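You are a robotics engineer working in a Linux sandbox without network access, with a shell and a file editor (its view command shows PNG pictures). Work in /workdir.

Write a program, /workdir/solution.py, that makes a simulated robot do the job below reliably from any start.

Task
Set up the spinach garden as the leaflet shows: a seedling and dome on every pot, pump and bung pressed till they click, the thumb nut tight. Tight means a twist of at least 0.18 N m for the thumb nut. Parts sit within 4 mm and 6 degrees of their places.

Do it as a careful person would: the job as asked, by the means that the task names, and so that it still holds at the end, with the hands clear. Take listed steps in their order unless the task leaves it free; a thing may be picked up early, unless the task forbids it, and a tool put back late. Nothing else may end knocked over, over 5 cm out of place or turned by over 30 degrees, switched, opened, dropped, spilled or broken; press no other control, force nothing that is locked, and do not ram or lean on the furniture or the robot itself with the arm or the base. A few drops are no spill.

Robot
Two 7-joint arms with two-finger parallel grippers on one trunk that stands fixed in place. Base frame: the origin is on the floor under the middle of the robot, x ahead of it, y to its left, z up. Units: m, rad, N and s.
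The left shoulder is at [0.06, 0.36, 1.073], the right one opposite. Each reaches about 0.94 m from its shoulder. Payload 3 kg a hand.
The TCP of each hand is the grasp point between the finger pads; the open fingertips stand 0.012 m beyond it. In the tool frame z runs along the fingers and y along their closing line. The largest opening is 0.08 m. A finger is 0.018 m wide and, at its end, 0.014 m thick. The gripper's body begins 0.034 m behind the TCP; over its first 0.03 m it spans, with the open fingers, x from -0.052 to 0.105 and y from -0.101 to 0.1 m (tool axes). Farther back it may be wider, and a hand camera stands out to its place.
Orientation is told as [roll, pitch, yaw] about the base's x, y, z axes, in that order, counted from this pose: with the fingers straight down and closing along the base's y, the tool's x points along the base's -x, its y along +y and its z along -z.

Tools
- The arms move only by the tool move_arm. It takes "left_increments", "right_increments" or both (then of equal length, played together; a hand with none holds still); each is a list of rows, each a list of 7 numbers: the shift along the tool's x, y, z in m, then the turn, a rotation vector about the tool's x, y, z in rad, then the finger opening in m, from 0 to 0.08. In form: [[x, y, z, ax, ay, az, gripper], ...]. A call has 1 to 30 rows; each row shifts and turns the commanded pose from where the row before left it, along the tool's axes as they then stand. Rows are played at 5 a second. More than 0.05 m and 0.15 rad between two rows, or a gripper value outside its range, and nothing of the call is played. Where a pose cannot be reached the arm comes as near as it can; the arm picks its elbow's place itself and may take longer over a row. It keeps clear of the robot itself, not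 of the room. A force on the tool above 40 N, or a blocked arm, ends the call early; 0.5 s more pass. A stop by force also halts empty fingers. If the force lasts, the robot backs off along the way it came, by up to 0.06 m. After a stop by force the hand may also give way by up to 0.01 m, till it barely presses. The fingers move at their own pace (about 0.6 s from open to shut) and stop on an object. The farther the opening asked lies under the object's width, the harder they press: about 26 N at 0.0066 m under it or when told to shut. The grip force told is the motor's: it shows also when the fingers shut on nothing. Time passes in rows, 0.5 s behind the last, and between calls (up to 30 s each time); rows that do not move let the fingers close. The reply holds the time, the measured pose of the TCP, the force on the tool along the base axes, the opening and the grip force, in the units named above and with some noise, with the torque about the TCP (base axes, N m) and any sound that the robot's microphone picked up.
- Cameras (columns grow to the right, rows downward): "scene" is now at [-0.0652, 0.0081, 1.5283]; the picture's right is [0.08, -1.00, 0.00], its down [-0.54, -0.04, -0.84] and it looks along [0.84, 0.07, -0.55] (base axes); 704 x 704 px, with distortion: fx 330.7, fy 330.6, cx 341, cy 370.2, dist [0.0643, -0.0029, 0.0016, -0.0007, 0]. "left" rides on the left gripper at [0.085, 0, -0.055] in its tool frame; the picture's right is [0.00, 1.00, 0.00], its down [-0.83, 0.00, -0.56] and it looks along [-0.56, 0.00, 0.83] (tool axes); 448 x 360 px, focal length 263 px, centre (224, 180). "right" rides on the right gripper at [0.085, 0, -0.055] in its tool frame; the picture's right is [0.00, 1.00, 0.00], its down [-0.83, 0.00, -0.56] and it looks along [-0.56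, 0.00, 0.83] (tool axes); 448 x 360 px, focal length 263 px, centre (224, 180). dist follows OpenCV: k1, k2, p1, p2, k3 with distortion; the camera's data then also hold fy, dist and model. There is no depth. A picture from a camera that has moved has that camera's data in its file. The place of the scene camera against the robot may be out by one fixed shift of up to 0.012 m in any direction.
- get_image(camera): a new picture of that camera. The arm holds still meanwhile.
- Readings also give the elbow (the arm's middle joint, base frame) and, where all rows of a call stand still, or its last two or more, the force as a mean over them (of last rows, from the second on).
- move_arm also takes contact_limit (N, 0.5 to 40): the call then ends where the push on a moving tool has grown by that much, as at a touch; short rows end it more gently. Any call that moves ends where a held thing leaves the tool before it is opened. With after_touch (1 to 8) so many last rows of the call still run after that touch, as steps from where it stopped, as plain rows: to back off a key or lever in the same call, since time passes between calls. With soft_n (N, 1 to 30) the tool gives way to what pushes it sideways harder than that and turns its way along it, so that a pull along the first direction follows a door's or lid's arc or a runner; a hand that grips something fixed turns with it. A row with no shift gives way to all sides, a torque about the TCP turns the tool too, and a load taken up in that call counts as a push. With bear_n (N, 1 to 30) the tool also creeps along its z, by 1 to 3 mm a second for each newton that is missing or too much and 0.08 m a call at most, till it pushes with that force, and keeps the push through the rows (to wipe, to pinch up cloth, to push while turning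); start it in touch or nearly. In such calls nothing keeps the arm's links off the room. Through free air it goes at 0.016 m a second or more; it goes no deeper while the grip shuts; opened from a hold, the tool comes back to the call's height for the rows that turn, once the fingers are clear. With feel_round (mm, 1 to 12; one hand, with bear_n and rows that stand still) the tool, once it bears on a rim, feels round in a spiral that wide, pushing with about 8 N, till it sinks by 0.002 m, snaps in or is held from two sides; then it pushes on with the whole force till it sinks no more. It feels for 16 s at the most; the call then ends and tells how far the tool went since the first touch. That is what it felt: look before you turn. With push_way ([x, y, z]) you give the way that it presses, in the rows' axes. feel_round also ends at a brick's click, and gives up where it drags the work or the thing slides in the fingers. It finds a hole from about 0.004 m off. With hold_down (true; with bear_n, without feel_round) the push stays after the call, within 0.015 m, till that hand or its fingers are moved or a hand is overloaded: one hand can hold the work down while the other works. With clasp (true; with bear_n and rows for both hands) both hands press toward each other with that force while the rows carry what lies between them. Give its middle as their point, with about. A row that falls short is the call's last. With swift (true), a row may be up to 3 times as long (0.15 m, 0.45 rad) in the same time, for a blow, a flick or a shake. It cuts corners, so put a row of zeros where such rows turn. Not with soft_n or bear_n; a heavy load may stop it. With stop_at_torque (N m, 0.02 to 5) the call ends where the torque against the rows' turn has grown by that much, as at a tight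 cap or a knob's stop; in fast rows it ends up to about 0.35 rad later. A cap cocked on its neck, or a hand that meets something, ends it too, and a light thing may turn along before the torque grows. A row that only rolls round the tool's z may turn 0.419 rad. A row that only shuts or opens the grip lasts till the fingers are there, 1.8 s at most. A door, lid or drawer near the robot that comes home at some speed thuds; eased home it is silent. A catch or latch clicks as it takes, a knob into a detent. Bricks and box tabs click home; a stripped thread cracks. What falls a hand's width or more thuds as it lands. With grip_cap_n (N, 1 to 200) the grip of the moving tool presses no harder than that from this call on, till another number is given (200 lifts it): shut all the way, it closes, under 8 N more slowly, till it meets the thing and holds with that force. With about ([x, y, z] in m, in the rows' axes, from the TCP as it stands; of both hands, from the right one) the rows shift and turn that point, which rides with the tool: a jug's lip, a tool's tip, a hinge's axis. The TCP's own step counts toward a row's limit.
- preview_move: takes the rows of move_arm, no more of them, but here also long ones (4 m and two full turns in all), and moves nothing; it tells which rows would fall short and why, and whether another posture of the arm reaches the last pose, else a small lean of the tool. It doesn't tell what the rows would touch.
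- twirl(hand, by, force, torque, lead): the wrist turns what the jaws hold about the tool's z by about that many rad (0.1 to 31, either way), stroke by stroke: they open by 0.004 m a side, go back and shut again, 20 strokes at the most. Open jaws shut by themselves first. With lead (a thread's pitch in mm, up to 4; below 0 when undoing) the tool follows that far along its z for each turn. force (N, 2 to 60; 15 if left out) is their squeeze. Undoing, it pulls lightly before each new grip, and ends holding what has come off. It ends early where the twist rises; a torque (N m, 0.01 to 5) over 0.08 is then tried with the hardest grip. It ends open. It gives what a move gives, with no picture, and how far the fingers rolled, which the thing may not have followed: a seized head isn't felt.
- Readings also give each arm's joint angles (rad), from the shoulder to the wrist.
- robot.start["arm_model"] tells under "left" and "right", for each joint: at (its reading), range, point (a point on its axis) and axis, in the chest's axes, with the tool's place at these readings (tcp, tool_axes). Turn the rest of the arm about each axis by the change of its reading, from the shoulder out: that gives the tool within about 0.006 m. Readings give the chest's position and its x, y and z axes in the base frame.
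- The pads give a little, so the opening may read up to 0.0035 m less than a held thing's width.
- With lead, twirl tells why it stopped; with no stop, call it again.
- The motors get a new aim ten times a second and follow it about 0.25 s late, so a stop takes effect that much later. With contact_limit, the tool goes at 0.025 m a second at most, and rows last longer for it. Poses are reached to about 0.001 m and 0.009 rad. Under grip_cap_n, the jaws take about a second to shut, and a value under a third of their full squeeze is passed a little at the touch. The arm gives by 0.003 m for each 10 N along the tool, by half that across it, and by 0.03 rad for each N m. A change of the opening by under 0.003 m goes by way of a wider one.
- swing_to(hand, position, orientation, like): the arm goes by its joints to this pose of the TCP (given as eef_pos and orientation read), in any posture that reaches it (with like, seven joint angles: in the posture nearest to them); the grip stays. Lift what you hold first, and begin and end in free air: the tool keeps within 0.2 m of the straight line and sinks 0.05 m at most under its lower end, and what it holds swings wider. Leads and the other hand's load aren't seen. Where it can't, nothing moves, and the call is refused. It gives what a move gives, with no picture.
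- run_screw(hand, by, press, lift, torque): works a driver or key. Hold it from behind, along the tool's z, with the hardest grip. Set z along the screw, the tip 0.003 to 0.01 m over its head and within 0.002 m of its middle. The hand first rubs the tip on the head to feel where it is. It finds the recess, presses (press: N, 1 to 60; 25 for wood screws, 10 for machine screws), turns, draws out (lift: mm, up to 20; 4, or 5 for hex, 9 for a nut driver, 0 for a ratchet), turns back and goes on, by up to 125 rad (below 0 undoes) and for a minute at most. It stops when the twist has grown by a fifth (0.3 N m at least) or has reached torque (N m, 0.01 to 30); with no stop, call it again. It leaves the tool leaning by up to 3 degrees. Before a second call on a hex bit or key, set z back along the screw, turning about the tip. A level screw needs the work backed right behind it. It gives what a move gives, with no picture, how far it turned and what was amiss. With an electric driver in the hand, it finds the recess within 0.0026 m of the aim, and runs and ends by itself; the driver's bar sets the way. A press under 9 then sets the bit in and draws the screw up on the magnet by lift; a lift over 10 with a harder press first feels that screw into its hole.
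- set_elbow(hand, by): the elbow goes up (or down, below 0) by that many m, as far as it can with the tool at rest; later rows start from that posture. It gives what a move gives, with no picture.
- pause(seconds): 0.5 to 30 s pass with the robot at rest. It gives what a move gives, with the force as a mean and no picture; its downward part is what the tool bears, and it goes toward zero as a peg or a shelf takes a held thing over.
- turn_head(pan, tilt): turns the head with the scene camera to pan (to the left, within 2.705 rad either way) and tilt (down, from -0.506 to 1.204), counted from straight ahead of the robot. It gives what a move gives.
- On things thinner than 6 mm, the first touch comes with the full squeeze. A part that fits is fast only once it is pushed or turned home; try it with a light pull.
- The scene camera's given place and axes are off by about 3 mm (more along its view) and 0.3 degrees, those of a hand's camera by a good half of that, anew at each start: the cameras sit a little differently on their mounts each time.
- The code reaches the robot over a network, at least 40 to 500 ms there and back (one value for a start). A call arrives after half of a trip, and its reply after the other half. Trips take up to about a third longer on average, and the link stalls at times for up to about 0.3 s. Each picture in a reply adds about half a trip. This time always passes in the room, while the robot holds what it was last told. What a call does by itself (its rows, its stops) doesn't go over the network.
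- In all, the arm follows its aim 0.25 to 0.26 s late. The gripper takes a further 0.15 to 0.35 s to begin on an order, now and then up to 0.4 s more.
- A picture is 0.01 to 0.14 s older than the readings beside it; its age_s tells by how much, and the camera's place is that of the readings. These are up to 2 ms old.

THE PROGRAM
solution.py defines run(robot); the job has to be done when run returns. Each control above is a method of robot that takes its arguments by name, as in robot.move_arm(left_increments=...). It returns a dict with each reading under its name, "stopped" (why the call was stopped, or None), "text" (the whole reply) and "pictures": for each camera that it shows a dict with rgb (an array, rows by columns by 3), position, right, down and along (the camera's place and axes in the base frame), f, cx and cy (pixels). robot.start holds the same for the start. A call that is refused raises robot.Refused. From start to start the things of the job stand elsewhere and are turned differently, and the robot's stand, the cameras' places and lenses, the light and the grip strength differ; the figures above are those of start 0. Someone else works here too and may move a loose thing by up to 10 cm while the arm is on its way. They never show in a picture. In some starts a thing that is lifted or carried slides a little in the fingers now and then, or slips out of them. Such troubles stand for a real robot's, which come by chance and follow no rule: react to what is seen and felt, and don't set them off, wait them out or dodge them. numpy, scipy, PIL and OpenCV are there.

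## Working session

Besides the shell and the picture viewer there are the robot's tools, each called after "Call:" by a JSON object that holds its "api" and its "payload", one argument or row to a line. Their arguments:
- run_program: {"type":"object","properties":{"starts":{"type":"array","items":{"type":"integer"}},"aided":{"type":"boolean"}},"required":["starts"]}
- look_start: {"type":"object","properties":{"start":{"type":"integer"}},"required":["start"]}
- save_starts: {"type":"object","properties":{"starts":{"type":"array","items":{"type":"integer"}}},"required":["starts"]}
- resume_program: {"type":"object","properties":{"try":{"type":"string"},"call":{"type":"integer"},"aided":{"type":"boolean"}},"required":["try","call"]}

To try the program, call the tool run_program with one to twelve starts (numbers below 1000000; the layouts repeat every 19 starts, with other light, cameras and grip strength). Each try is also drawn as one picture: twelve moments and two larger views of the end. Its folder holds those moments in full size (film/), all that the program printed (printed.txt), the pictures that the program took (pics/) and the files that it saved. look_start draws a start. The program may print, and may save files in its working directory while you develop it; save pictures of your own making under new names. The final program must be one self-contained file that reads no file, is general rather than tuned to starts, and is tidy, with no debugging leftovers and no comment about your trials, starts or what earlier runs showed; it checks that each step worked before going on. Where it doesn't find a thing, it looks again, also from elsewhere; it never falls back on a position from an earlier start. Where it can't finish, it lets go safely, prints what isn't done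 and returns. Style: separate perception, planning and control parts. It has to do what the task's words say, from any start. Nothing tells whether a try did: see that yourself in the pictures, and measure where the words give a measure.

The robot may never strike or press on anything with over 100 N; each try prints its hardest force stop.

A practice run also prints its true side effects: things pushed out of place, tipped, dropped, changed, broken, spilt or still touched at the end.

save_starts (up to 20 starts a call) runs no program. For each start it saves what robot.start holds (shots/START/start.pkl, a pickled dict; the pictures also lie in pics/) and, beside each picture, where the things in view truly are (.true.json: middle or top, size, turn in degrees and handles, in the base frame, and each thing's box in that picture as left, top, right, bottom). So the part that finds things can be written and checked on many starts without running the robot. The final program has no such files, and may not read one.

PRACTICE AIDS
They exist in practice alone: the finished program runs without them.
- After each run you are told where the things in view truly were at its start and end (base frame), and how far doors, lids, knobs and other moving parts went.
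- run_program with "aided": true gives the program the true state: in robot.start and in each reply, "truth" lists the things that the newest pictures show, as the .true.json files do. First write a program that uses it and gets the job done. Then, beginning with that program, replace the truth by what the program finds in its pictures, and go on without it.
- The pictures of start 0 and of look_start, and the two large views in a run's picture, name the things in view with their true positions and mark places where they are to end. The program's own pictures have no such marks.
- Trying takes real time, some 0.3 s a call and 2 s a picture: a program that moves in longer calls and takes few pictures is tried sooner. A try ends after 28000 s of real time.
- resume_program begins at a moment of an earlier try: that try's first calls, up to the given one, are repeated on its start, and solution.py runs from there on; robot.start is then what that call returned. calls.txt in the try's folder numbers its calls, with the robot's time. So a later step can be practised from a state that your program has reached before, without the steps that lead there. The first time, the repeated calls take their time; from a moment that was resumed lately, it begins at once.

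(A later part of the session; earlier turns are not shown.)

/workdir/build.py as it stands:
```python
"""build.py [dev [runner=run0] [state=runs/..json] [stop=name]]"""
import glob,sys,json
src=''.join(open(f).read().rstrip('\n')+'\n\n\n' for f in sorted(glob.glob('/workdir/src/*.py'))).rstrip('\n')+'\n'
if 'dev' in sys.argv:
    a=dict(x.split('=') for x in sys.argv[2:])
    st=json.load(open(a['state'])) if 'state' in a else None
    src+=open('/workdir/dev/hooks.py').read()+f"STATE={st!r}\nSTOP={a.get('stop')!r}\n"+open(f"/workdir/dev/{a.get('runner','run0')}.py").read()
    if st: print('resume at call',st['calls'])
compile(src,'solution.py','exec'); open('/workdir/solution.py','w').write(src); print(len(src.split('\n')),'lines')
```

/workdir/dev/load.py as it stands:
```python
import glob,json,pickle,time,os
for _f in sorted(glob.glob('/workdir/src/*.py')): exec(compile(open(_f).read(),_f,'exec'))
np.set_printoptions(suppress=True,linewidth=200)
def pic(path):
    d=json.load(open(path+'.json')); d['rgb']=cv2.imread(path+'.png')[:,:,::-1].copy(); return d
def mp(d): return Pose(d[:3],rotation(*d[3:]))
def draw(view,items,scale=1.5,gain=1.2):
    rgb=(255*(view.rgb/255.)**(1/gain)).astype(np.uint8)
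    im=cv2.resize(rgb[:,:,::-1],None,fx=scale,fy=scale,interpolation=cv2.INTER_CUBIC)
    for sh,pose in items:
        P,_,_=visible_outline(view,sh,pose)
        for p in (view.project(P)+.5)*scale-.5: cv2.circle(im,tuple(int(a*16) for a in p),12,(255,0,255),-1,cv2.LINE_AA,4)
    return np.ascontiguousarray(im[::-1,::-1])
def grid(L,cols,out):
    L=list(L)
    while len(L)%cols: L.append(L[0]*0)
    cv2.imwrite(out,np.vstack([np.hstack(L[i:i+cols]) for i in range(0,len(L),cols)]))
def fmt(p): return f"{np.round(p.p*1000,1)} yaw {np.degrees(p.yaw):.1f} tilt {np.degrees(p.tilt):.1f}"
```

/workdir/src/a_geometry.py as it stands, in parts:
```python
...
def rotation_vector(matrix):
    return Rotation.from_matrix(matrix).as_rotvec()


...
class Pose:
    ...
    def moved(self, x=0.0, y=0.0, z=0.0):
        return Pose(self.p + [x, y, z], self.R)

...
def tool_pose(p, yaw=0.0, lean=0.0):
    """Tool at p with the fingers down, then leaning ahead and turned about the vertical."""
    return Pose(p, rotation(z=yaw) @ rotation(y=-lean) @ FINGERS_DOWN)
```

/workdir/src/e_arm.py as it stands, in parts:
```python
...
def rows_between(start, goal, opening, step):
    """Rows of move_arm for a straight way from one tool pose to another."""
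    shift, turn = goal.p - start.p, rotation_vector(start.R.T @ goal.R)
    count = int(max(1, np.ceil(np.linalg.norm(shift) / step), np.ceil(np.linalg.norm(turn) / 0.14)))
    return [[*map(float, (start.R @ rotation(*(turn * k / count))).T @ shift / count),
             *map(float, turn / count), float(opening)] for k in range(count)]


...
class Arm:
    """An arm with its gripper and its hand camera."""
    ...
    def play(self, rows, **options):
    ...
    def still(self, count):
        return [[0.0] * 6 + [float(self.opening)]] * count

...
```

```bash
cd /workdir; cat dev/hooks.py; cat dev/log.sh; cat dev/show.py; ls runs
```

```text
# ============================ DEV HOOKS (never in the final file) ============================
import json as _json, time as _time, pickle as _pickle, traceback as _tb
np.set_printoptions(suppress=True, linewidth=200)
_S = dict(calls=0, views=0, robot=None)
def _fmt(p): return f"{np.round(p.p*1000,1)} y{np.degrees(p.yaw):.1f} t{np.degrees(p.tilt):.1f}"
class _Robot:
    def __init__(s, r): s._r = r; s.start = r.start; s.Refused = r.Refused
    def __getattr__(s, n):
        f = getattr(s._r, n)
        def g(**k):
            r = f(**k); _S['calls'] += 1
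            if n == 'get_image':
                _S['pic'] = r['pictures'][k['camera']]; _S['cam'] = k['camera']; return r
            h = k.get('hand') or ('left' if 'left_increments' in k else 'right')
            o = {a: (np.round(b, 2).tolist() if a == 'push_way' else b) for a, b in k.items() if 'incr' not in a and a != 'hand'}
            nrows = len(k.get(h + '_increments', []))
            extra = [l for l in r['text'].split('\n') if not l.startswith(('time:', 'left_', 'right_', 'chest', 'head', 'left joints', 'right joints')) and l.strip()]
            print(f"  #{_S['calls']} t{r['time']} {h[0]} {n if n!='move_arm' else nrows} {o or ''} p{np.round(np.array(r[h+'_eef_pos'])*1000,1).tolist()} o{r[h+'_orientation']} F{r.get(h+'_mean force', r[h+'_wrist_force'])} M{r[h+'_moment']} w{r[h+'_gripper_width']*1000:.1f}/{r[h+'_gripper_force']} ey{r[h+'_elbow'][1]:.2f}", extra or '')
            return r
        return g
_look = Arm.look
def _look2(self):
    v = _look(self); v.tag = f"v{_S['calls']:03d}{self.side[0]}"; v.items = {}
    d = {k: (x.tolist() if hasattr(x, 'tolist') else x) for k, x in _S['pic'].items() if k != 'rgb'}
    d.update(opening=self.width, mount=[self.mount.p.tolist(), self.mount.R.tolist()], reading=[self.pose.p.tolist(), self.pose.R.tolist()], fits=[])
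    v.meta = d
    cv2.imwrite(v.tag + '.png', v.rgb[:, :, ::-1]); _json.dump(d, open(v.tag + '.json', 'w'))
    print(f"  #{_S['calls']} look {v.tag} tool-reading {np.round((v.tool.p-self.pose.p)*1000,2)} {np.round(rotation_vector(v.tool.R@self.pose.R.T)*1000,1)}")
    return v
Arm.look = _look2
def _log(kind, view, shape, guess, s):
    print(f"    {kind} {shape.name}: {_fmt(s.pose)} d{np.round((s.pose.p-guess.p)*1000,1)} m{s.match:.2f} v{s.in_view:.2f}")
    if hasattr(view, 'meta'):
        view.meta['fits'].append([shape.name, s.pose.p.tolist(), s.pose.R.tolist(), s.match, kind, guess.p.tolist(), guess.R.tolist()])
        _json.dump(view.meta, open(view.tag + '.json', 'w'))
_fit, _search = fit, search
def fit(view, shape, pose, *a, **k):
    s = _fit(view, shape, pose, *a, **k)
    if not _S.get('in'): _log('fit', view, shape, pose, s)
    return s
_held = locate_held
def locate_held(view, shape, grip):
    _S['in'] = True; t = _time.process_time()
    try: s = _held(view, shape, grip)
    finally: _S['in'] = False
    _log(f'held {_time.process_time()-t:.1f}s', view, shape, view.tool @ grip, s); return s
def search(view, shape, guess, radius, *a, **k):
    _S['in'] = True; t = _time.process_time()
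    try: S = _search(view, shape, guess, radius, *a, **k)
    finally: _S['in'] = False
    if S: _log(f'search r{radius*1000:.0f} {_time.process_time()-t:.1f}s', view, shape, guess, S[0])
    else: print('    search', shape.name, radius, 'nothing')
    return S
def _truth(r):
    t = r.get('truth') or []
    for x in t.get('things', []) if isinstance(t, dict) else t: print('   TRUE', x['name'], x['centre'], x['yaw'], x['tilt'])
def _enc(o):
    if isinstance(o, Pose): return {'P': [o.p.tolist(), o.R.tolist()]}
    if isinstance(o, Step): return {'S': o.name}
    if isinstance(o, Layout): return {'L': _enc(vars(o))}
    if isinstance(o, (list, tuple)): return [_enc(x) for x in o]
    if isinstance(o, dict): return {'D': [[_enc(k), _enc(v)] for k, v in o.items()]}
    if isinstance(o, (np.floating, np.bool_)): return o.item()
    return o
def _dec(o, steps):
    if isinstance(o, list): return [_dec(x, steps) for x in o]
    if isinstance(o, dict):
        if 'P' in o: return Pose(o['P'][0], np.array(o['P'][1]))
        if 'S' in o: return next(s for s in steps if s.name == o['S'])
        if 'L' in o:
            l = Layout.__new__(Layout); vars(l).update(_dec(o['L'], steps)); return l
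        return {_dec(k, steps): _dec(v, steps) for k, v in o['D']}
    return o
def _save(job, name):
    st = {k: _enc(v) for k, v in vars(job).items() if k not in ('robot', 'arms', 'steps')}
    st['arms'] = {h: [_enc(a.mount), a.opening, a.held_width] for h, a in job.arms.items()}; st['calls'] = _S['calls']
    _json.dump(st, open(f"state_{name.replace(' ', '')}.json", 'w')); print(f"== {name} (after call {_S['calls']})")
def _restore(job, st):
    for k, v in st.items():
        if k == 'arms':
            for h, (m, o, w) in v.items(): a = job.arms[h]; a.mount = _dec(m, job.steps); a.opening = o; a.held_width = w
        elif k == 'calls': _S['calls'] = v
        else: setattr(job, k, _dec(v, job.steps))
#!/bin/bash
# log.sh RUN [width] : compact printed.txt
sed -e 's/"stopped in row \([0-9]*\)[^"]*as much as was asked[^"]*"/TOUCH\1/' -e "s/{'contact_limit': \([0-9.]*\)}/L\1/" -e 's/, / /g' -e 's/ ey[-0-9.]*//' -e 's/  */ /g' /workdir/runs/$1*/printed.txt | grep -v ' look v' | cut -c1-${2:-170}
# show.py rundir cols scale tags...  -> tmp/a.png with the logged fits drawn
from load import *
import sys
run=sys.argv[1]; cols=int(sys.argv[2]); sc=float(sys.argv[3]); L=[]
SH={v.name:v for v in list(globals().values()) if isinstance(v,Shape)}
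def loadv(f):
    d=pic(f); return d,View(d,d['opening'],Pose(d['mount'][0],np.array(d['mount'][1])))
if __name__=='__main__':
  fs=sorted(glob.glob(f'/workdir/runs/{run}*/v*.json'))
  for f in fs:
    n=int(os.path.basename(f)[1:-6]); ok=not sys.argv[4:]
    for a in sys.argv[4:]:
        lo,_,hi=a.partition('-'); ok|=int(lo)<=n<=int(hi or lo)
    if not ok: continue
    d,v=loadv(f[:-5]); last={}
    for x in d['fits']: last[x[0]]=x
    im=draw(v,[(SH[x[0]],Pose(x[1],np.array(x[2]))) for x in last.values() if x[0] in SH and not os.environ.get('RAW')],sc)
    cv2.putText(im,os.path.basename(f)[:-5],(3,12),0,.45,(0,255,255),1); L.append(im)
  grid(L,cols,'/workdir/tmp/a.png')
002_start0
003_start0
004_start0
005_start0
006_start0
007_start0
008_start0
009_start0
010_start0
011_start0
012_start0
013_start0
014_start0
015_start0
016_start0
017_start0
018_start0
019_start0
020_start1
020_start2
021_start2
```

```bash
cd /workdir
cat > dev/run7.py <<'E'
def run(robot):
    a=Arm(robot,'right'); cmd=a.pose
    def go(g,st=.04,rest=0,**o):
        nonlocal cmd
        a.play((rows_between(cmd,g,.08,st) if g is not cmd else [])+a.still(rest),**o); cmd=g
        if a.stopped: raise RuntimeError(a.text)
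        return ' '.join(f'{x:4.1f}' for x in (a.pose.p-g.p)*1000)+' /'+' '.join(f'{x:2.0f}' for x in rotation_vector(a.pose.R@g.R.T)*1000)
    A=tool_pose((.78,-.25,1.06),-.4,.2); B=tool_pose((.61,-.08,1.06),-.38); C=tool_pose((.66,.0,1.06),1.57); D=tool_pose((.68,-.33,1.06),1.57)
    try:
      for o in ({},{'contact_limit':3}):
        print(o)
        for k in range(2):
            for n,g in zip('ABDC',(A,B,D,C)):
                dx,dy=np.random.uniform(-.0015,.0015,2)
                print(n,go(g,rest=2),'|',go(g.moved(z=-.02),.02,rest=2),'|',go(g.moved(z=-.028),.004,rest=2),'|| %.1f %.1f'%(dx*1000,dy*1000),go(g.moved(dx,dy,-.034),.003,rest=2),'|',go(g.moved(dx,dy,-.042),.001,**o),'|',go(g.moved(dx,dy,-.055),.003,**o))
        for k in range(8): print(' cyc',go(C.moved(z=-.02),.01),'|',go(C.moved(z=-.03),.001,**o),'|',go(C.moved(z=-.04),.002,**o))
    except RuntimeError as e: print(e)
E
python3 build.py dev runner=run7
```

```text
1253 lines
```

Call:
{"api": "run_program", "payload": {
  "starts": [2],
  "aided": true
}}

```text
start 2: the program ran to its end; ended at 224 s after 95 calls; force stops 0; side effects: none; picture: runs/022_start2/film.png
truly, at the start (base frame, m): garden tank middle [0.815, -0.005, 0.778], turned -87.0 degrees; planting deck middle [0.666, 0.312, 0.77], turned -89.0 degrees; net pot middle [0.612, -0.189, 0.77], turned -89.0 degrees; spinach seedling middle [0.679, -0.188, 0.781], turned -89.0 degrees; seedling dome middle [0.747, -0.187, 0.773], turned -89.0 degrees; net pot middle [0.613, -0.257, 0.77], turned -89.0 degrees; spinach seedling middle [0.68, -0.256, 0.781], turned -89.0 degrees; seedling dome middle [0.748, -0.255, 0.773], turned -89.0 degrees; net pot middle [0.614, -0.325, 0.77], turned -89.0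 degrees; spinach seedling middle [0.681, -0.324, 0.781], turned -89.0 degrees; seedling dome middle [0.749, -0.323, 0.773], turned -89.0 degrees; net pot middle [0.615, -0.393, 0.77], turned -89.0 degrees; spinach seedling middle [0.682, -0.392, 0.781], turned -89.0 degrees; seedling dome middle [0.75, -0.391, 0.773], turned -89.0 degrees; level stick middle [0.815, -0.186, 0.781], turned -89.0 degrees; lamp post middle [0.884, -0.287, 0.85], turned -89.0 degrees
truly, at the end (base frame, m): garden tank middle [0.815, -0.005, 0.778], turned -87.0 degrees; planting deck middle [0.666, 0.312, 0.77], turned -89.0 degrees; net pot middle [0.612, -0.189, 0.77], turned -89.0 degrees; spinach seedling middle [0.679, -0.188, 0.781], turned -89.0 degrees; seedling dome middle [0.747, -0.187, 0.773], turned -89.0 degrees; net pot middle [0.613, -0.257, 0.77], turned -89.0 degrees; spinach seedling middle [0.68, -0.256, 0.781], turned -89.0 degrees; seedling dome middle [0.748, -0.255, 0.773], turned -89.0 degrees; net pot middle [0.614, -0.325, 0.77], turned -89.0 degrees; spinach seedling middle [0.681, -0.324, 0.781], turned -89.0 degrees; seedling dome middle [0.749, -0.323, 0.773], turned -89.0 degrees; net pot middle [0.615, -0.393, 0.77], turned -89.0 degrees; spinach seedling middle [0.682, -0.392, 0.781], turned -89.0 degrees; seedling dome middle [0.75, -0.391, 0.773], turned -89.0 degrees; level stick middle [0.815, -0.186, 0.781], turned -89.0 degrees; lamp post middle [0.884, -0.287, 0.85], turned -89.0 degrees
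 | -0.4 -0.2 -1.0 / 5  5 -4 || -0.6 0.9 -0.9 -1.2 -1.8 / 5  5 -4 | -0.2 -0.3 -1.7 / 5  5 -4 | -0.4 -0.3 -2.2 / 5  5 -4
C -0.5  0.1 -3.6 / 3 -0 -4 | -0.1 -0.4 -2.8 / 4  1 -6 |  0.9  0.7 -2.4 / 4 -0 -6 || -0.0 -0.2  0.4 -0.5 -1.5 / 2  1 -6 | -0.1  0.5 -1.4 / 4  5 -6 |  0.2  0.3 -2.3 / 4  7 -6
 cyc -0.8  0.2 -1.7 / 3  2 -5 |  0.0 -0.3 -1.6 / 3  4 -5 |  0.2  0.3 -2.7 / 3  5 -4
 cyc  0.3  0.5 -2.0 / 3 -0 -6 |  0.3 -0.2 -1.8 / 2  2 -6 |  0.2 -0.1 -3.4 / 1  4 -6
 cyc  0.9  0.1 -2.5 / 3 -2 -6 | -0.1  0.5 -1.8 / 4  4 -5 |  0.3  0.4 -1.9 / 3  4 -6
 cyc -0.6 -0.3 -2.0 / 3 -0 -6 | -0.1 -0.3 -1.8 / 3  4 -6 | -0.4 -0.8 -1.6 / 3  7 -6
 cyc -0.5 -0.1 -2.4 / 4 -0 -6 |  0.1  0.1 -1.1 / 3  4 -6 | -0.4 -0.2 -1.6 / 2  7 -6
 cyc  0.5  0.1 -2.3 / 3 -0 -5 |  1.3 -0.3 -2.6 / 4 -2 -7 |  1.2 -0.2 -2.4 / 4 -0 -7
 cyc  0.3 -0.5 -2.2 / 4 -0 -7 | -0.7  0.2 -2.5 / 4  5 -6 |  0.2 -0.4 -2.3 / 2  5 -6
 cyc -0.5 -0.5 -2.5 / 2 -0 -6 |  0.0 -0.6 -1.8 / 3  3 -6 |  0.7 -0.1 -2.1 / 3  2 -6
{'contact_limit': 3}
A -2.9  0.3 -2.5 / 1 -3 -5 | -1.3 -0.8 -4.0 / 1 -3 -5 | -0.1 -0.4 -2.8 / 1 -3 -5 || -0.0 -0.6  0.1 -1.2 -2.4 / 1 -3 -5 |  0.1 -1.2 -2.7 / 1 -3 -5 |  0.2 -0.4 -3.1 / 1 -3 -5
B -0.6 -3.5 -1.7 / 4  3 -7 | -0.5 -1.2 -2.9 / 4  3 -7 | -0.1 -0.6 -2.0 / 4  3 -7 || -0.3 -0.9  0.2 -0.8 -2.5 / 4  3 -7 |  0.7 -0.4 -3.2 / 4  3 -7 | -0.1  0.6 -2.1 / 6  2 -7
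D -1.4  0.2 -4.7 / 2  2 -3 | -1.5  1.6 -4.8 / 0  2 -4 | -1.2  0.6 -4.2 / 0  2 -4 || -0.5 -1.4 -1.3  0.4 -4.3 / 0  2 -4 | -0.6 -0.6 -3.1 / 0  2 -4 | -1.4 -0.0 -3.6 / 0  2 -4
time: 223.6
left_eef_pos: [0.5406, 0.0965, 1.0338]
left_orientation: [0.0, -0.003, -0.004]
left_wrist_force: [-2.3, -1.2, -0.6]
left_moment: [0.02, -0.08, -0.15]
left_gripper_width: 0.08
left_gripper_force: 0.0
left_joint angles: [0.417, 0.038, 0.086, 2.122, -0.007, 0.979, 0.503]
left_elbow: [0.1423, 0.3131, 1.3862]
right_eef_pos: [0.6599, -0.0009, 1.0184]
right_orientation: [0.005, 0.0, 1.566]
right_wrist_force: [1.9, 0.3, 0.3]
right_moment: [-0.03, 0.11, -0.02]
right_gripper_width: 0.0801
right_gripper_force: 0.0
right_joint angles: [-0.108, 0.703, 0.885, 1.449, -0.552, 1.255, -0.731]
right_elbow: [0.3091, -0.3232, 1.2812]
right joints allow a turn about the tool's z of: [1.047, -3.142]
chest position: [0.0001, 0.0001, 1.0731]
chest axes: [[1.0, 0.0, 0.0], [0.0, 1.0, 0.0], [0.0, 0.0, 1.0]]
head pan, tilt: [0.023, 0.794]
stopped in row 7 (right hand): the force on the tool changed by as much as was asked; the commanded pose now lies on the row's line, as far along as the tool got
```

```bash
cd /workdir; head -22 runs/022_start2/printed.txt
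```

```text
{}
A -3.1 -0.2  0.7 / 2  0  2 | -1.5  0.9  0.9 / 2  0  2 | -1.0  0.4  0.3 / 2  0  2 || 0.8 0.5 -0.9  0.6  0.3 / 2  0  2 | -0.6  0.0  0.1 / 2  0  2 |  0.1 -0.3 -1.0 / 2  0  2
B  1.2  1.0 -0.7 / 1 -3 -2 |  1.5  0.6 -0.6 / 1 -3 -2 |  0.7  0.4 -1.9 / 1 -3 -2 || 1.1 -1.5  0.6 -0.3  0.1 / 1 -3 -2 |  0.6 -0.2 -0.8 / 1 -3 -2 | -0.3  1.9  0.3 / 1 -3 -2
D  0.4  0.6 -1.2 / 4  2 -4 | -0.8 -0.7 -2.0 / 4  2 -4 |  0.1  0.5 -1.1 / 2  2 -4 || -1.1 -0.6  1.2  1.0 -1.5 / 2  2 -4 | -0.1  0.6 -1.5 / 2  2 -4 |  0.0 -0.2 -1.0 / 2  2 -4
C  1.2  0.1 -1.0 / 2  2 -4 |  1.3  0.0 -1.4 / 2  2 -4 |  0.0 -0.7 -1.7 / 2  3 -4 || -0.4 1.0  0.5  0.1 -0.4 / 2  5 -5 | -0.6  0.0 -1.4 / 3 12 -5 | -0.2 -0.2 -0.4 / 2 12 -5
A  1.6  0.2 -2.6 / 1  3 -2 |  0.1  0.2 -1.4 / 1  3 -2 | -0.7 -1.1 -2.3 / 1  3 -2 || 1.3 -1.0  0.0 -0.8 -1.0 / 1  3 -2 | -0.4  0.3 -1.1 / 1  3 -2 | -0.5 -0.1 -1.6 / 1  3  1
B  0.2  1.1 -2.8 / 4  0 -2 | -0.4  0.3 -1.3 / 4  0 -2 |  0.7  0.4 -1.1 / 4  0 -2 || -0.2 0.7 -0.2  0.3 -0.7 / 4  0 -2 |  0.3  0.2 -1.2 / 4  0 -2 | -0.1 -0.9 -0.9 / 4  0 -2
D  2.3  1.0 -1.1 / 5  5 -4 |  0.2  0.4 -1.5 / 5  5 -4 | -0.4 -0.2 -1.0 / 5  5 -4 || -0.6 0.9 -0.9 -1.2 -1.8 / 5  5 -4 | -0.2 -0.3 -1.7 / 5  5 -4 | -0.4 -0.3 -2.2 / 5  5 -4
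C -0.5  0.1 -3.6 / 3 -0 -4 | -0.1 -0.4 -2.8 / 4  1 -6 |  0.9  0.7 -2.4 / 4 -0 -6 || -0.0 -0.2  0.4 -0.5 -1.5 / 2  1 -6 | -0.1  0.5 -1.4 / 4  5 -6 |  0.2  0.3 -2.3 / 4  7 -6
 cyc -0.8  0.2 -1.7 / 3  2 -5 |  0.0 -0.3 -1.6 / 3  4 -5 |  0.2  0.3 -2.7 / 3  5 -4
 cyc  0.3  0.5 -2.0 / 3 -0 -6 |  0.3 -0.2 -1.8 / 2  2 -6 |  0.2 -0.1 -3.4 / 1  4 -6
 cyc  0.9  0.1 -2.5 / 3 -2 -6 | -0.1  0.5 -1.8 / 4  4 -5 |  0.3  0.4 -1.9 / 3  4 -6
 cyc -0.6 -0.3 -2.0 / 3 -0 -6 | -0.1 -0.3 -1.8 / 3  4 -6 | -0.4 -0.8 -1.6 / 3  7 -6
 cyc -0.5 -0.1 -2.4 / 4 -0 -6 |  0.1  0.1 -1.1 / 3  4 -6 | -0.4 -0.2 -1.6 / 2  7 -6
 cyc  0.5  0.1 -2.3 / 3 -0 -5 |  1.3 -0.3 -2.6 / 4 -2 -7 |  1.2 -0.2 -2.4 / 4 -0 -7
 cyc  0.3 -0.5 -2.2 / 4 -0 -7 | -0.7  0.2 -2.5 / 4  5 -6 |  0.2 -0.4 -2.3 / 2  5 -6
 cyc -0.5 -0.5 -2.5 / 2 -0 -6 |  0.0 -0.6 -1.8 / 3  3 -6 |  0.7 -0.1 -2.1 / 3  2 -6
{'contact_limit': 3}
A -2.9  0.3 -2.5 / 1 -3 -5 | -1.3 -0.8 -4.0 / 1 -3 -5 | -0.1 -0.4 -2.8 / 1 -3 -5 || -0.0 -0.6  0.1 -1.2 -2.4 / 1 -3 -5 |  0.1 -1.2 -2.7 / 1 -3 -5 |  0.2 -0.4 -3.1 / 1 -3 -5
B -0.6 -3.5 -1.7 / 4  3 -7 | -0.5 -1.2 -2.9 / 4  3 -7 | -0.1 -0.6 -2.0 / 4  3 -7 || -0.3 -0.9  0.2 -0.8 -2.5 / 4  3 -7 |  0.7 -0.4 -3.2 / 4  3 -7 | -0.1  0.6 -2.1 / 6  2 -7
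D -1.4  0.2 -4.7 / 2  2 -3 | -1.5  1.6 -4.8 / 0  2 -4 | -1.2  0.6 -4.2 / 0  2 -4 || -0.5 -1.4 -1.3  0.4 -4.3 / 0  2 -4 | -0.6 -0.6 -3.1 / 0  2 -4 | -1.4 -0.0 -3.6 / 0  2 -4
time: 223.6
```

```bash
cd /workdir
dev/log.sh 020_start1 150 | sed -n '/== dome 1/,$p' | head -70; cat dev/load.py
```

```text
== dome 1 (after call 204)
 #205 t396.8 r 15 p[757.0 -377.9 831.8] o[0.002 0.002 1.686] F[0.16 0.11 -0.29] M[0.01 -0.01 -0.01] w57.8/0.1 
 fit dome: [ 757.2 -377.7 748. ] y6.5 t0.0 d[-0.4 -0.1 0. ] m0.93 v1.00
 #207 t398.7 r 3 p[758.4 -377.8 813.6] o[0.002 0.002 1.686] F[0.16 -0.29 -0.29] M[0.0 -0.02 -0.01] w57.8/0.1 
 #208 t400.1 r 3 p[757.5 -377.8 813.8] o[0.002 0.002 1.686] F[-0.2 0.04 -0.35] M[-0.05 -0.01 -0.01] w57.8/0.0 
 #209 t402.3 r 7 L3.0 p[757.7 -377.1 787.0] o[0.002 0.002 1.686] F[-0.2 -0.9 0.2] M[0.0 -0.02 -0.01] w57.8/0.0 
 #210 t404.2 r 1 p[757.7 -377.2 787.0] o[0.002 0.002 1.686] F[0.06 -0.01 0.0] M[0.03 -0.01 -0.01] w40.1/34.8 
 fit dome: [ 756.9 -372.5 747. ] y6.5 t2.5 d[-0.7 5.1 -0.8] m0.74 v0.79
 #212 t406.5 r 5 p[756.4 -375.9 828.0] o[0.002 0.002 1.686] F[-0.1 -0.2 -1.2] M[-0.01 0.04 -0.04] w40.1/34.8 
 #213 t411.2 r 19 p[662.5 92.5 904.6] o[-0.007 0.002 1.583] F[0.15 0.3 0.11] M[0.01 0.0 -0.01] w40.1/34.9 
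 held 0.1s dome: [662.5 97. 864.4] y0.6 t1.0 d[-0. -0.1 -0.2] m0.76 v0.78
 slide dome 1 [[0.1 0.0 0.1] [-0.8 0.1 0.1]] [0.1 1.4 0. ]
 fit tank with its deck: [641.9 7.4 740. ] y0.4 t0.0 d[-0.4 -0.1 -0. ] m0.94 v0.24
 #215 t413.5 r 4 p[661.8 91.5 879.0] o[0.001 0.002 1.574] F[0.0 -0.19 -0.09] M[0.05 0.01 0.0] w40.1/34.8 
 #216 t417.0 r 23 L3.0 p[662.3 89.9 865.3] o[0.001 0.002 1.574] F[0.6 -0.8 -0.2] M[-0.02 -0.01 0.0] w40.2/35.1 [TOUCH13]
gap dome 1 9.4 [ 1. -2.]
 #217 t418.7 r 20 L5 p[662.4 90.1 865.3] o[0.001 0.002 1.574] F[0.2 -1.3 0.5] M[0.03 0.0 -0.02] w40.2/35.0 [TOUCH4]
pressed dome 1 9.4
 #218 t419.9 r 2 p[662.4 89.2 881.9] o[0.001 0.002 1.574] F[0.3 -0.1 -0.7] M[0.0 0.0 -0.01] w40.2/35.2 
 held 0.1s dome: [662. 93.7 841.7] y0.2 t1.1 d[-0. -0.1 -0.2] m0.75 v0.78
 slide dome 1 [[0.1 0.0 0.1] [-0.8 0.1 0.1]] [0.1 1.2 0. ]
 #220 t422.0 r 3 p[660.8 93.2 879.4] o[0.002 0.002 1.583] F[-0.05 0.35 -0.16] M[0.0 0.02 0.01] w40.2/35.1 
 #221 t425.3 r 23 L3.0 p[660.2 93.7 865.4] o[0.002 0.002 1.583] F[-0.1 0.1 0.2] M[-0.05 -0.06 -0.01] w40.2/34.9 [TOUCH13]
gap dome 1 9.5 [-1.1 1.8]
 #222 t427.1 r 20 L5 p[660.4 93.8 865.4] o[0.002 0.002 1.583] F[-0.9 0.0 1.5] M[0.0 0.0 0.0] w40.2/35.4 [TOUCH5]
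pressed dome 1 9.5
 #223 t428.3 r 2 p[660.7 93.8 882.0] o[0.002 0.002 1.583] F[-0.9 0.8 0.1] M[-0.02 0.02 -0.02] w40.2/34.8 
 held 0.1s dome: [660.3 98.5 841.9] y0.7 t1.0 d[-0. -0.2 -0.1] m0.76 v0.78
 slide dome 1 [[0.2 0.0 0.0] [-0.7 0.1 0.0]] [0.1 1.3 0. ]
 #225 t430.3 r 3 p[661.7 92.0 879.1] o[0.002 0.002 1.583] F[-0.04 0.01 -0.24] M[0.01 0.02 0.02] w40.2/34.9 
 #226 t435.4 r 23 L3.0 p[663.3 92.7 855.4] o[0.002 0.002 1.583] F[-0.1 -0.1 0.4] M[-0.02 -0.02 0.0] w40.2/34.8 [TOUCH21]
gap dome 1 -0.5 [2. 0.8]
 #227 t436.8 r 1 p[663.2 92.7 855.4] o[0.002 0.002 1.583] F[0.01 0.01 0.02] M[0.0 -0.02 0.0] w58.0/0.1 
 #228 t438.2 r 3 p[662.8 93.0 908.1] o[0.002 0.002 1.583] F[0.7 -0.1 0.0] M[0.01 -0.01 0.04] w58.0/0.0 
 fit dome: [663. 92.2 817.3] y0.4 t0.0 d[1.7 0.7 0.4] m0.91 v1.00
seen dome 1 [1.7 0.7 0.4] 0.0 0.91
== dome 2 (after call 229)
 #230 t443.1 r 18 p[749.4 -310.4 828.7] o[-0.005 -0.002 1.681] F[0.24 -0.18 -0.55] M[0.0 0.02 0.01] w58.0/0.1 
 fit dome: [ 749.2 -310.2 748. ] y6.5 t0.0 d[-0.7 -0.3 -0. ] m0.91 v1.00
 #232 t445.2 r 3 p[749.6 -310.4 815.3] o[0.003 -0.002 1.681] F[0.01 -0.19 -0.13] M[0.01 0.02 0.02] w58.0/0.1 
 #233 t447.4 r 7 L3.0 p[747.8 -309.9 789.0] o[0.003 -0.002 1.681] F[-0.4 0.0 0.6] M[0.03 -0.01 -0.03] w58.0/0.1 
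 #234 t449.3 r 1 p[747.8 -309.9 789.0] o[0.003 -0.002 1.681] F[0.17 0.15 0.24] M[0.02 -0.02 -0.02] w40.1/34.7 
 fit dome: [ 746.5 -305.4 746.4] y6.5 t1.1 d[-0.9 5.4 -1.4] m0.76 v0.80
 #236 t451.6 r 5 p[748.2 -309.8 828.3] o[0.003 -0.002 1.681] F[0.2 0.0 0.3] M[0.01 0.03 0.02] w40.1/34.7 
 #237 t455.7 r 16 p[660.9 35.2 902.6] o[0.0 0.0 1.579] F[-0.06 0.3 -0.03] M[0.01 -0.04 0.03] w40.1/34.6 
 held 0.1s dome: [660.5 39.9 860.1] y0.7 t0.7 d[-0. 0.1 0. ] m0.73 v0.80
 slide dome 2 [[-0.1 0.0 -0.0] [0.0 0.0 -0.0]] [ 0.1 -0.1 0. ]
 fit tank with its deck: [642.2 7.3 740. ] y0.6 t0.0 d[ 0.3 -0. -0. ] m0.99 v0.31
 #239 t458.1 r 4 p[662.2 36.8 882.3] o[0.0 0.0 1.581] F[-0.07 -0.17 -0.26] M[0.01 0.0 0.0] w40.1/34.6 
 #240 t463.6 r 24 L3.0 p[663.5 37.2 857.6] o[0.0 0.002 1.579] F[0.7 -0.1 -0.4] M[-0.01 -0.06 -0.02] w40.1/34.9 [TOUCH23]
gap dome 2 -0.3 [1.6 1. ]
 #241 t464.9 r 1 p[663.4 37.2 857.6] o[0.0 0.002 1.581] F[-0.17 0.22 0.13] M[0.01 0.01 -0.03] w57.9/0.1 
 #242 t466.4 r 3 p[663.8 36.9 908.7] o[0.0 0.002 1.579] F[0.2 0.0 -0.9] M[0.0 0.03 0.02] w57.9/0.1 
 fit dome: [663.1 36.8 817. ] y0.6 t0.0 d[1.2 1.3 0.1] m0.89 v1.00
seen dome 2 [1.2 1.3 0.1] 0.0 0.89
== dome 3 (after call 243)
 #244 t470.7 r 15 p[740.4 -243.6 831.2] o[0.002 -0.007 1.682] F[0.05 0.28 -0.21] M[0.01 0.0 0.01] w57.9/0.1 
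 fit dome: [ 741.6 -242.6 748. ] y6.5 t0.0 d[-0.7 -0.2 -0. ] m0.92 v1.00
 #246 t472.7 r 3 p[741.6 -241.6 812.4] o[-0.005 0.004 1.682] F[-0.1 0.23 -0.42] M[0.02 -0.01 -0.02] w57.9/0.0 
 #247 t474.9 r 7 L3.0 p[742.0 -242.5 788.7] o[-0.005 0.004 1.682] F[-0.6 -0.1 0.0] M[0.01 0.01 0.01] w57.9/0.0 
 #248 t476.6 r 1 p[741.9 -242.5 788.6] o[-0.005 0.004 1.682] F[-0.05 0.13 0.11] M[0.01 -0.04 -0.01] w40.1/34.6 
 fit dome: [ 741.4 -237.3 745.9] y6.6 t1.4 d[-0.9 5. -1.7] m0.74 v0.80
 #250 t478.9 r 5 p[741.1 -241.9 827.5] o[-0.004 0.004 1.682] F[0.7 0.1 0.0] M[0.0 0.02 0.06] w40.1/34.7 
 #251 t482.4 r 13 p[662.9 -20.6 906.9] o[-0.002 0.006 1.579] F[-0.04 0.29 -0.62] M[0.0 -0.06 -0.01] w40.1/34.4 
 held 0.1s dome: [662.4 -15.5 864.4] y0.6 t2.1 d[0. 0.3 0.1] m0.74 v0.80
 slide dome 3 [[-0.2 -0.0 0.0] [0.4 -0.0 0.0]] [ 0. -0.9 0. ]
 fit tank with its deck: [642.1 7.3 740. ] y0.6 t0.0 d[-0.1 -0. -0. ] m1.00 v0.34
 #253 t484.8 r 4 p[661.4 -21.1 880.0] o[-0.002 0.006 1.578] F[0.17 0.22 -0.14] M[-0.03 0.02 -0.02] w40.1/34.5 
 #254 t488.0 r 22 L3.0 p[662.9 -20.2 867.3] o[-0.002 0.006 1.578] F[-0.3 -0.3 0.0] M[-0.01 -0.01 0.03] w40.1/34.6 [TOUCH12]
gap dome 3 9.8 [0.6 0.2]
import glob,json,pickle,time,os
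for _f in sorted(glob.glob('/workdir/src/*.py')): exec(compile(open(_f).read(),_f,'exec'))
np.set_printoptions(suppress=True,linewidth=200)
def pic(path):
    d=json.load(open(path+'.json')); d['rgb']=cv2.imread(path+'.png')[:,:,::-1].copy(); return d
def mp(d): return Pose(d[:3],rotation(*d[3:]))
def draw(view,items,scale=1.5,gain=1.2):
    rgb=(255*(view.rgb/255.)**(1/gain)).astype(np.uint8)
    im=cv2.resize(rgb[:,:,::-1],None,fx=scale,fy=scale,interpolation=cv2.INTER_CUBIC)
    for sh,pose in items:
        P,_,_=visible_outline(view,sh,pose)
        for p in (view.project(P)+.5)*scale-.5: cv2.circle(im,tuple(int(a*16) for a in p),12,(255,0,255),-1,cv2.LINE_AA,4)
    return np.ascontiguousarray(im[::-1,::-1])
def grid(L,cols,out):
    L=list(L)
    while len(L)%cols: L.append(L[0]*0)
    cv2.imwrite(out,np.vstack([np.hstack(L[i:i+cols]) for i in range(0,len(L),cols)]))
def fmt(p): return f"{np.round(p.p*1000,1)} yaw {np.degrees(p.yaw):.1f} tilt {np.degrees(p.tilt):.1f}"
```

```bash
cd /workdir/dev; RAW=1 python3 show.py 020_start1 3 1.3 206 211 214 238 252 255-257; dev=1; cd ..; dev/log.sh 020_start1 150 | grep -E '^(gap|seen|==)'
```

```text
== pump (after call 8)
gap pump 8.7 [-1.1 0.9]
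seen pump [ 3.3 -15.2 13.2] 0.0 0.74
== deck (after call 25)
gap deck -0.4 [ 0.7 -0.6]
seen deck [ 0.7 -0.2 0.9] 0.0 0.92
== level stick (after call 42)
gap level stick 49.6 [ 1.5 -1.5]
gap level stick 50.8 [-0.9 0.9]
gap level stick 1.3 [0.9 0.7]
seen level stick [ 1.5 0.6 -0.2] 0.0 0.85
== bung (after call 70)
gap bung 5.9 [-0.5 -0.9]
seen bung [-1.1 -0.6 1.6] 0.0 0.98
== pot 1 (after call 85)
gap pot 1 0.3 [0. 0.1]
seen pot 1 [-0. 0. 0.5] 0.0 0.76
== pot 2 (after call 100)
gap pot 2 0.2 [ 0.1 -0.4]
seen pot 2 [ 0.4 -0.4 0.5] 0.0 0.8
== pot 3 (after call 114)
gap pot 3 1.3 [-1.1 -0.2]
seen pot 3 [-1.6 -0.7 0.6] 0.0 0.81
== pot 4 (after call 129)
gap pot 4 0.4 [-0.3 0.7]
seen pot 4 [-0.4 0.5 0.6] 0.0 0.78
== seedling 1 (after call 144)
gap seedling 1 1.0 [-0.1 -0.2]
seen seedling 1 [ 1. -1.6 3.2] 0.0 0.71
== seedling 2 (after call 159)
gap seedling 2 1.0 [ 0.6 -1.5]
seen seedling 2 [ 1.7 -2.8 3.4] 0.0 0.75
== seedling 3 (after call 175)
gap seedling 3 1.0 [ 0.1 -1.1]
seen seedling 3 [-0.2 -1.9 2.5] 0.0 0.72
== seedling 4 (after call 189)
gap seedling 4 0.9 [0.3 0.2]
seen seedling 4 [ 0.7 -0.5 -1.3] 0.0 0.68
== dome 1 (after call 204)
gap dome 1 9.4 [ 1. -2.]
gap dome 1 9.5 [-1.1 1.8]
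gap dome 1 -0.5 [2. 0.8]
seen dome 1 [1.7 0.7 0.4] 0.0 0.91
== dome 2 (after call 229)
gap dome 2 -0.3 [1.6 1. ]
seen dome 2 [1.2 1.3 0.1] 0.0 0.89
== dome 3 (after call 243)
gap dome 3 9.8 [0.6 0.2]
gap dome 3 10.1 [-1.3 -1.1]
gap dome 3 10.4 [ 1.3 -1.7]
gap dome 3 10.0 [-0.1 3.2]
gap dome 3 10.0 [3.1 1.1]
gap dome 3 10.1 [-1. -3.2]
gap dome 3 10.1 [-3.9 1.8]
gap dome 3 9.9 [1.4 3.9]
gap dome 3 10.5 [-5.6 -0.3]
gap dome 3 10.0 [-3.4 -2.8]
```

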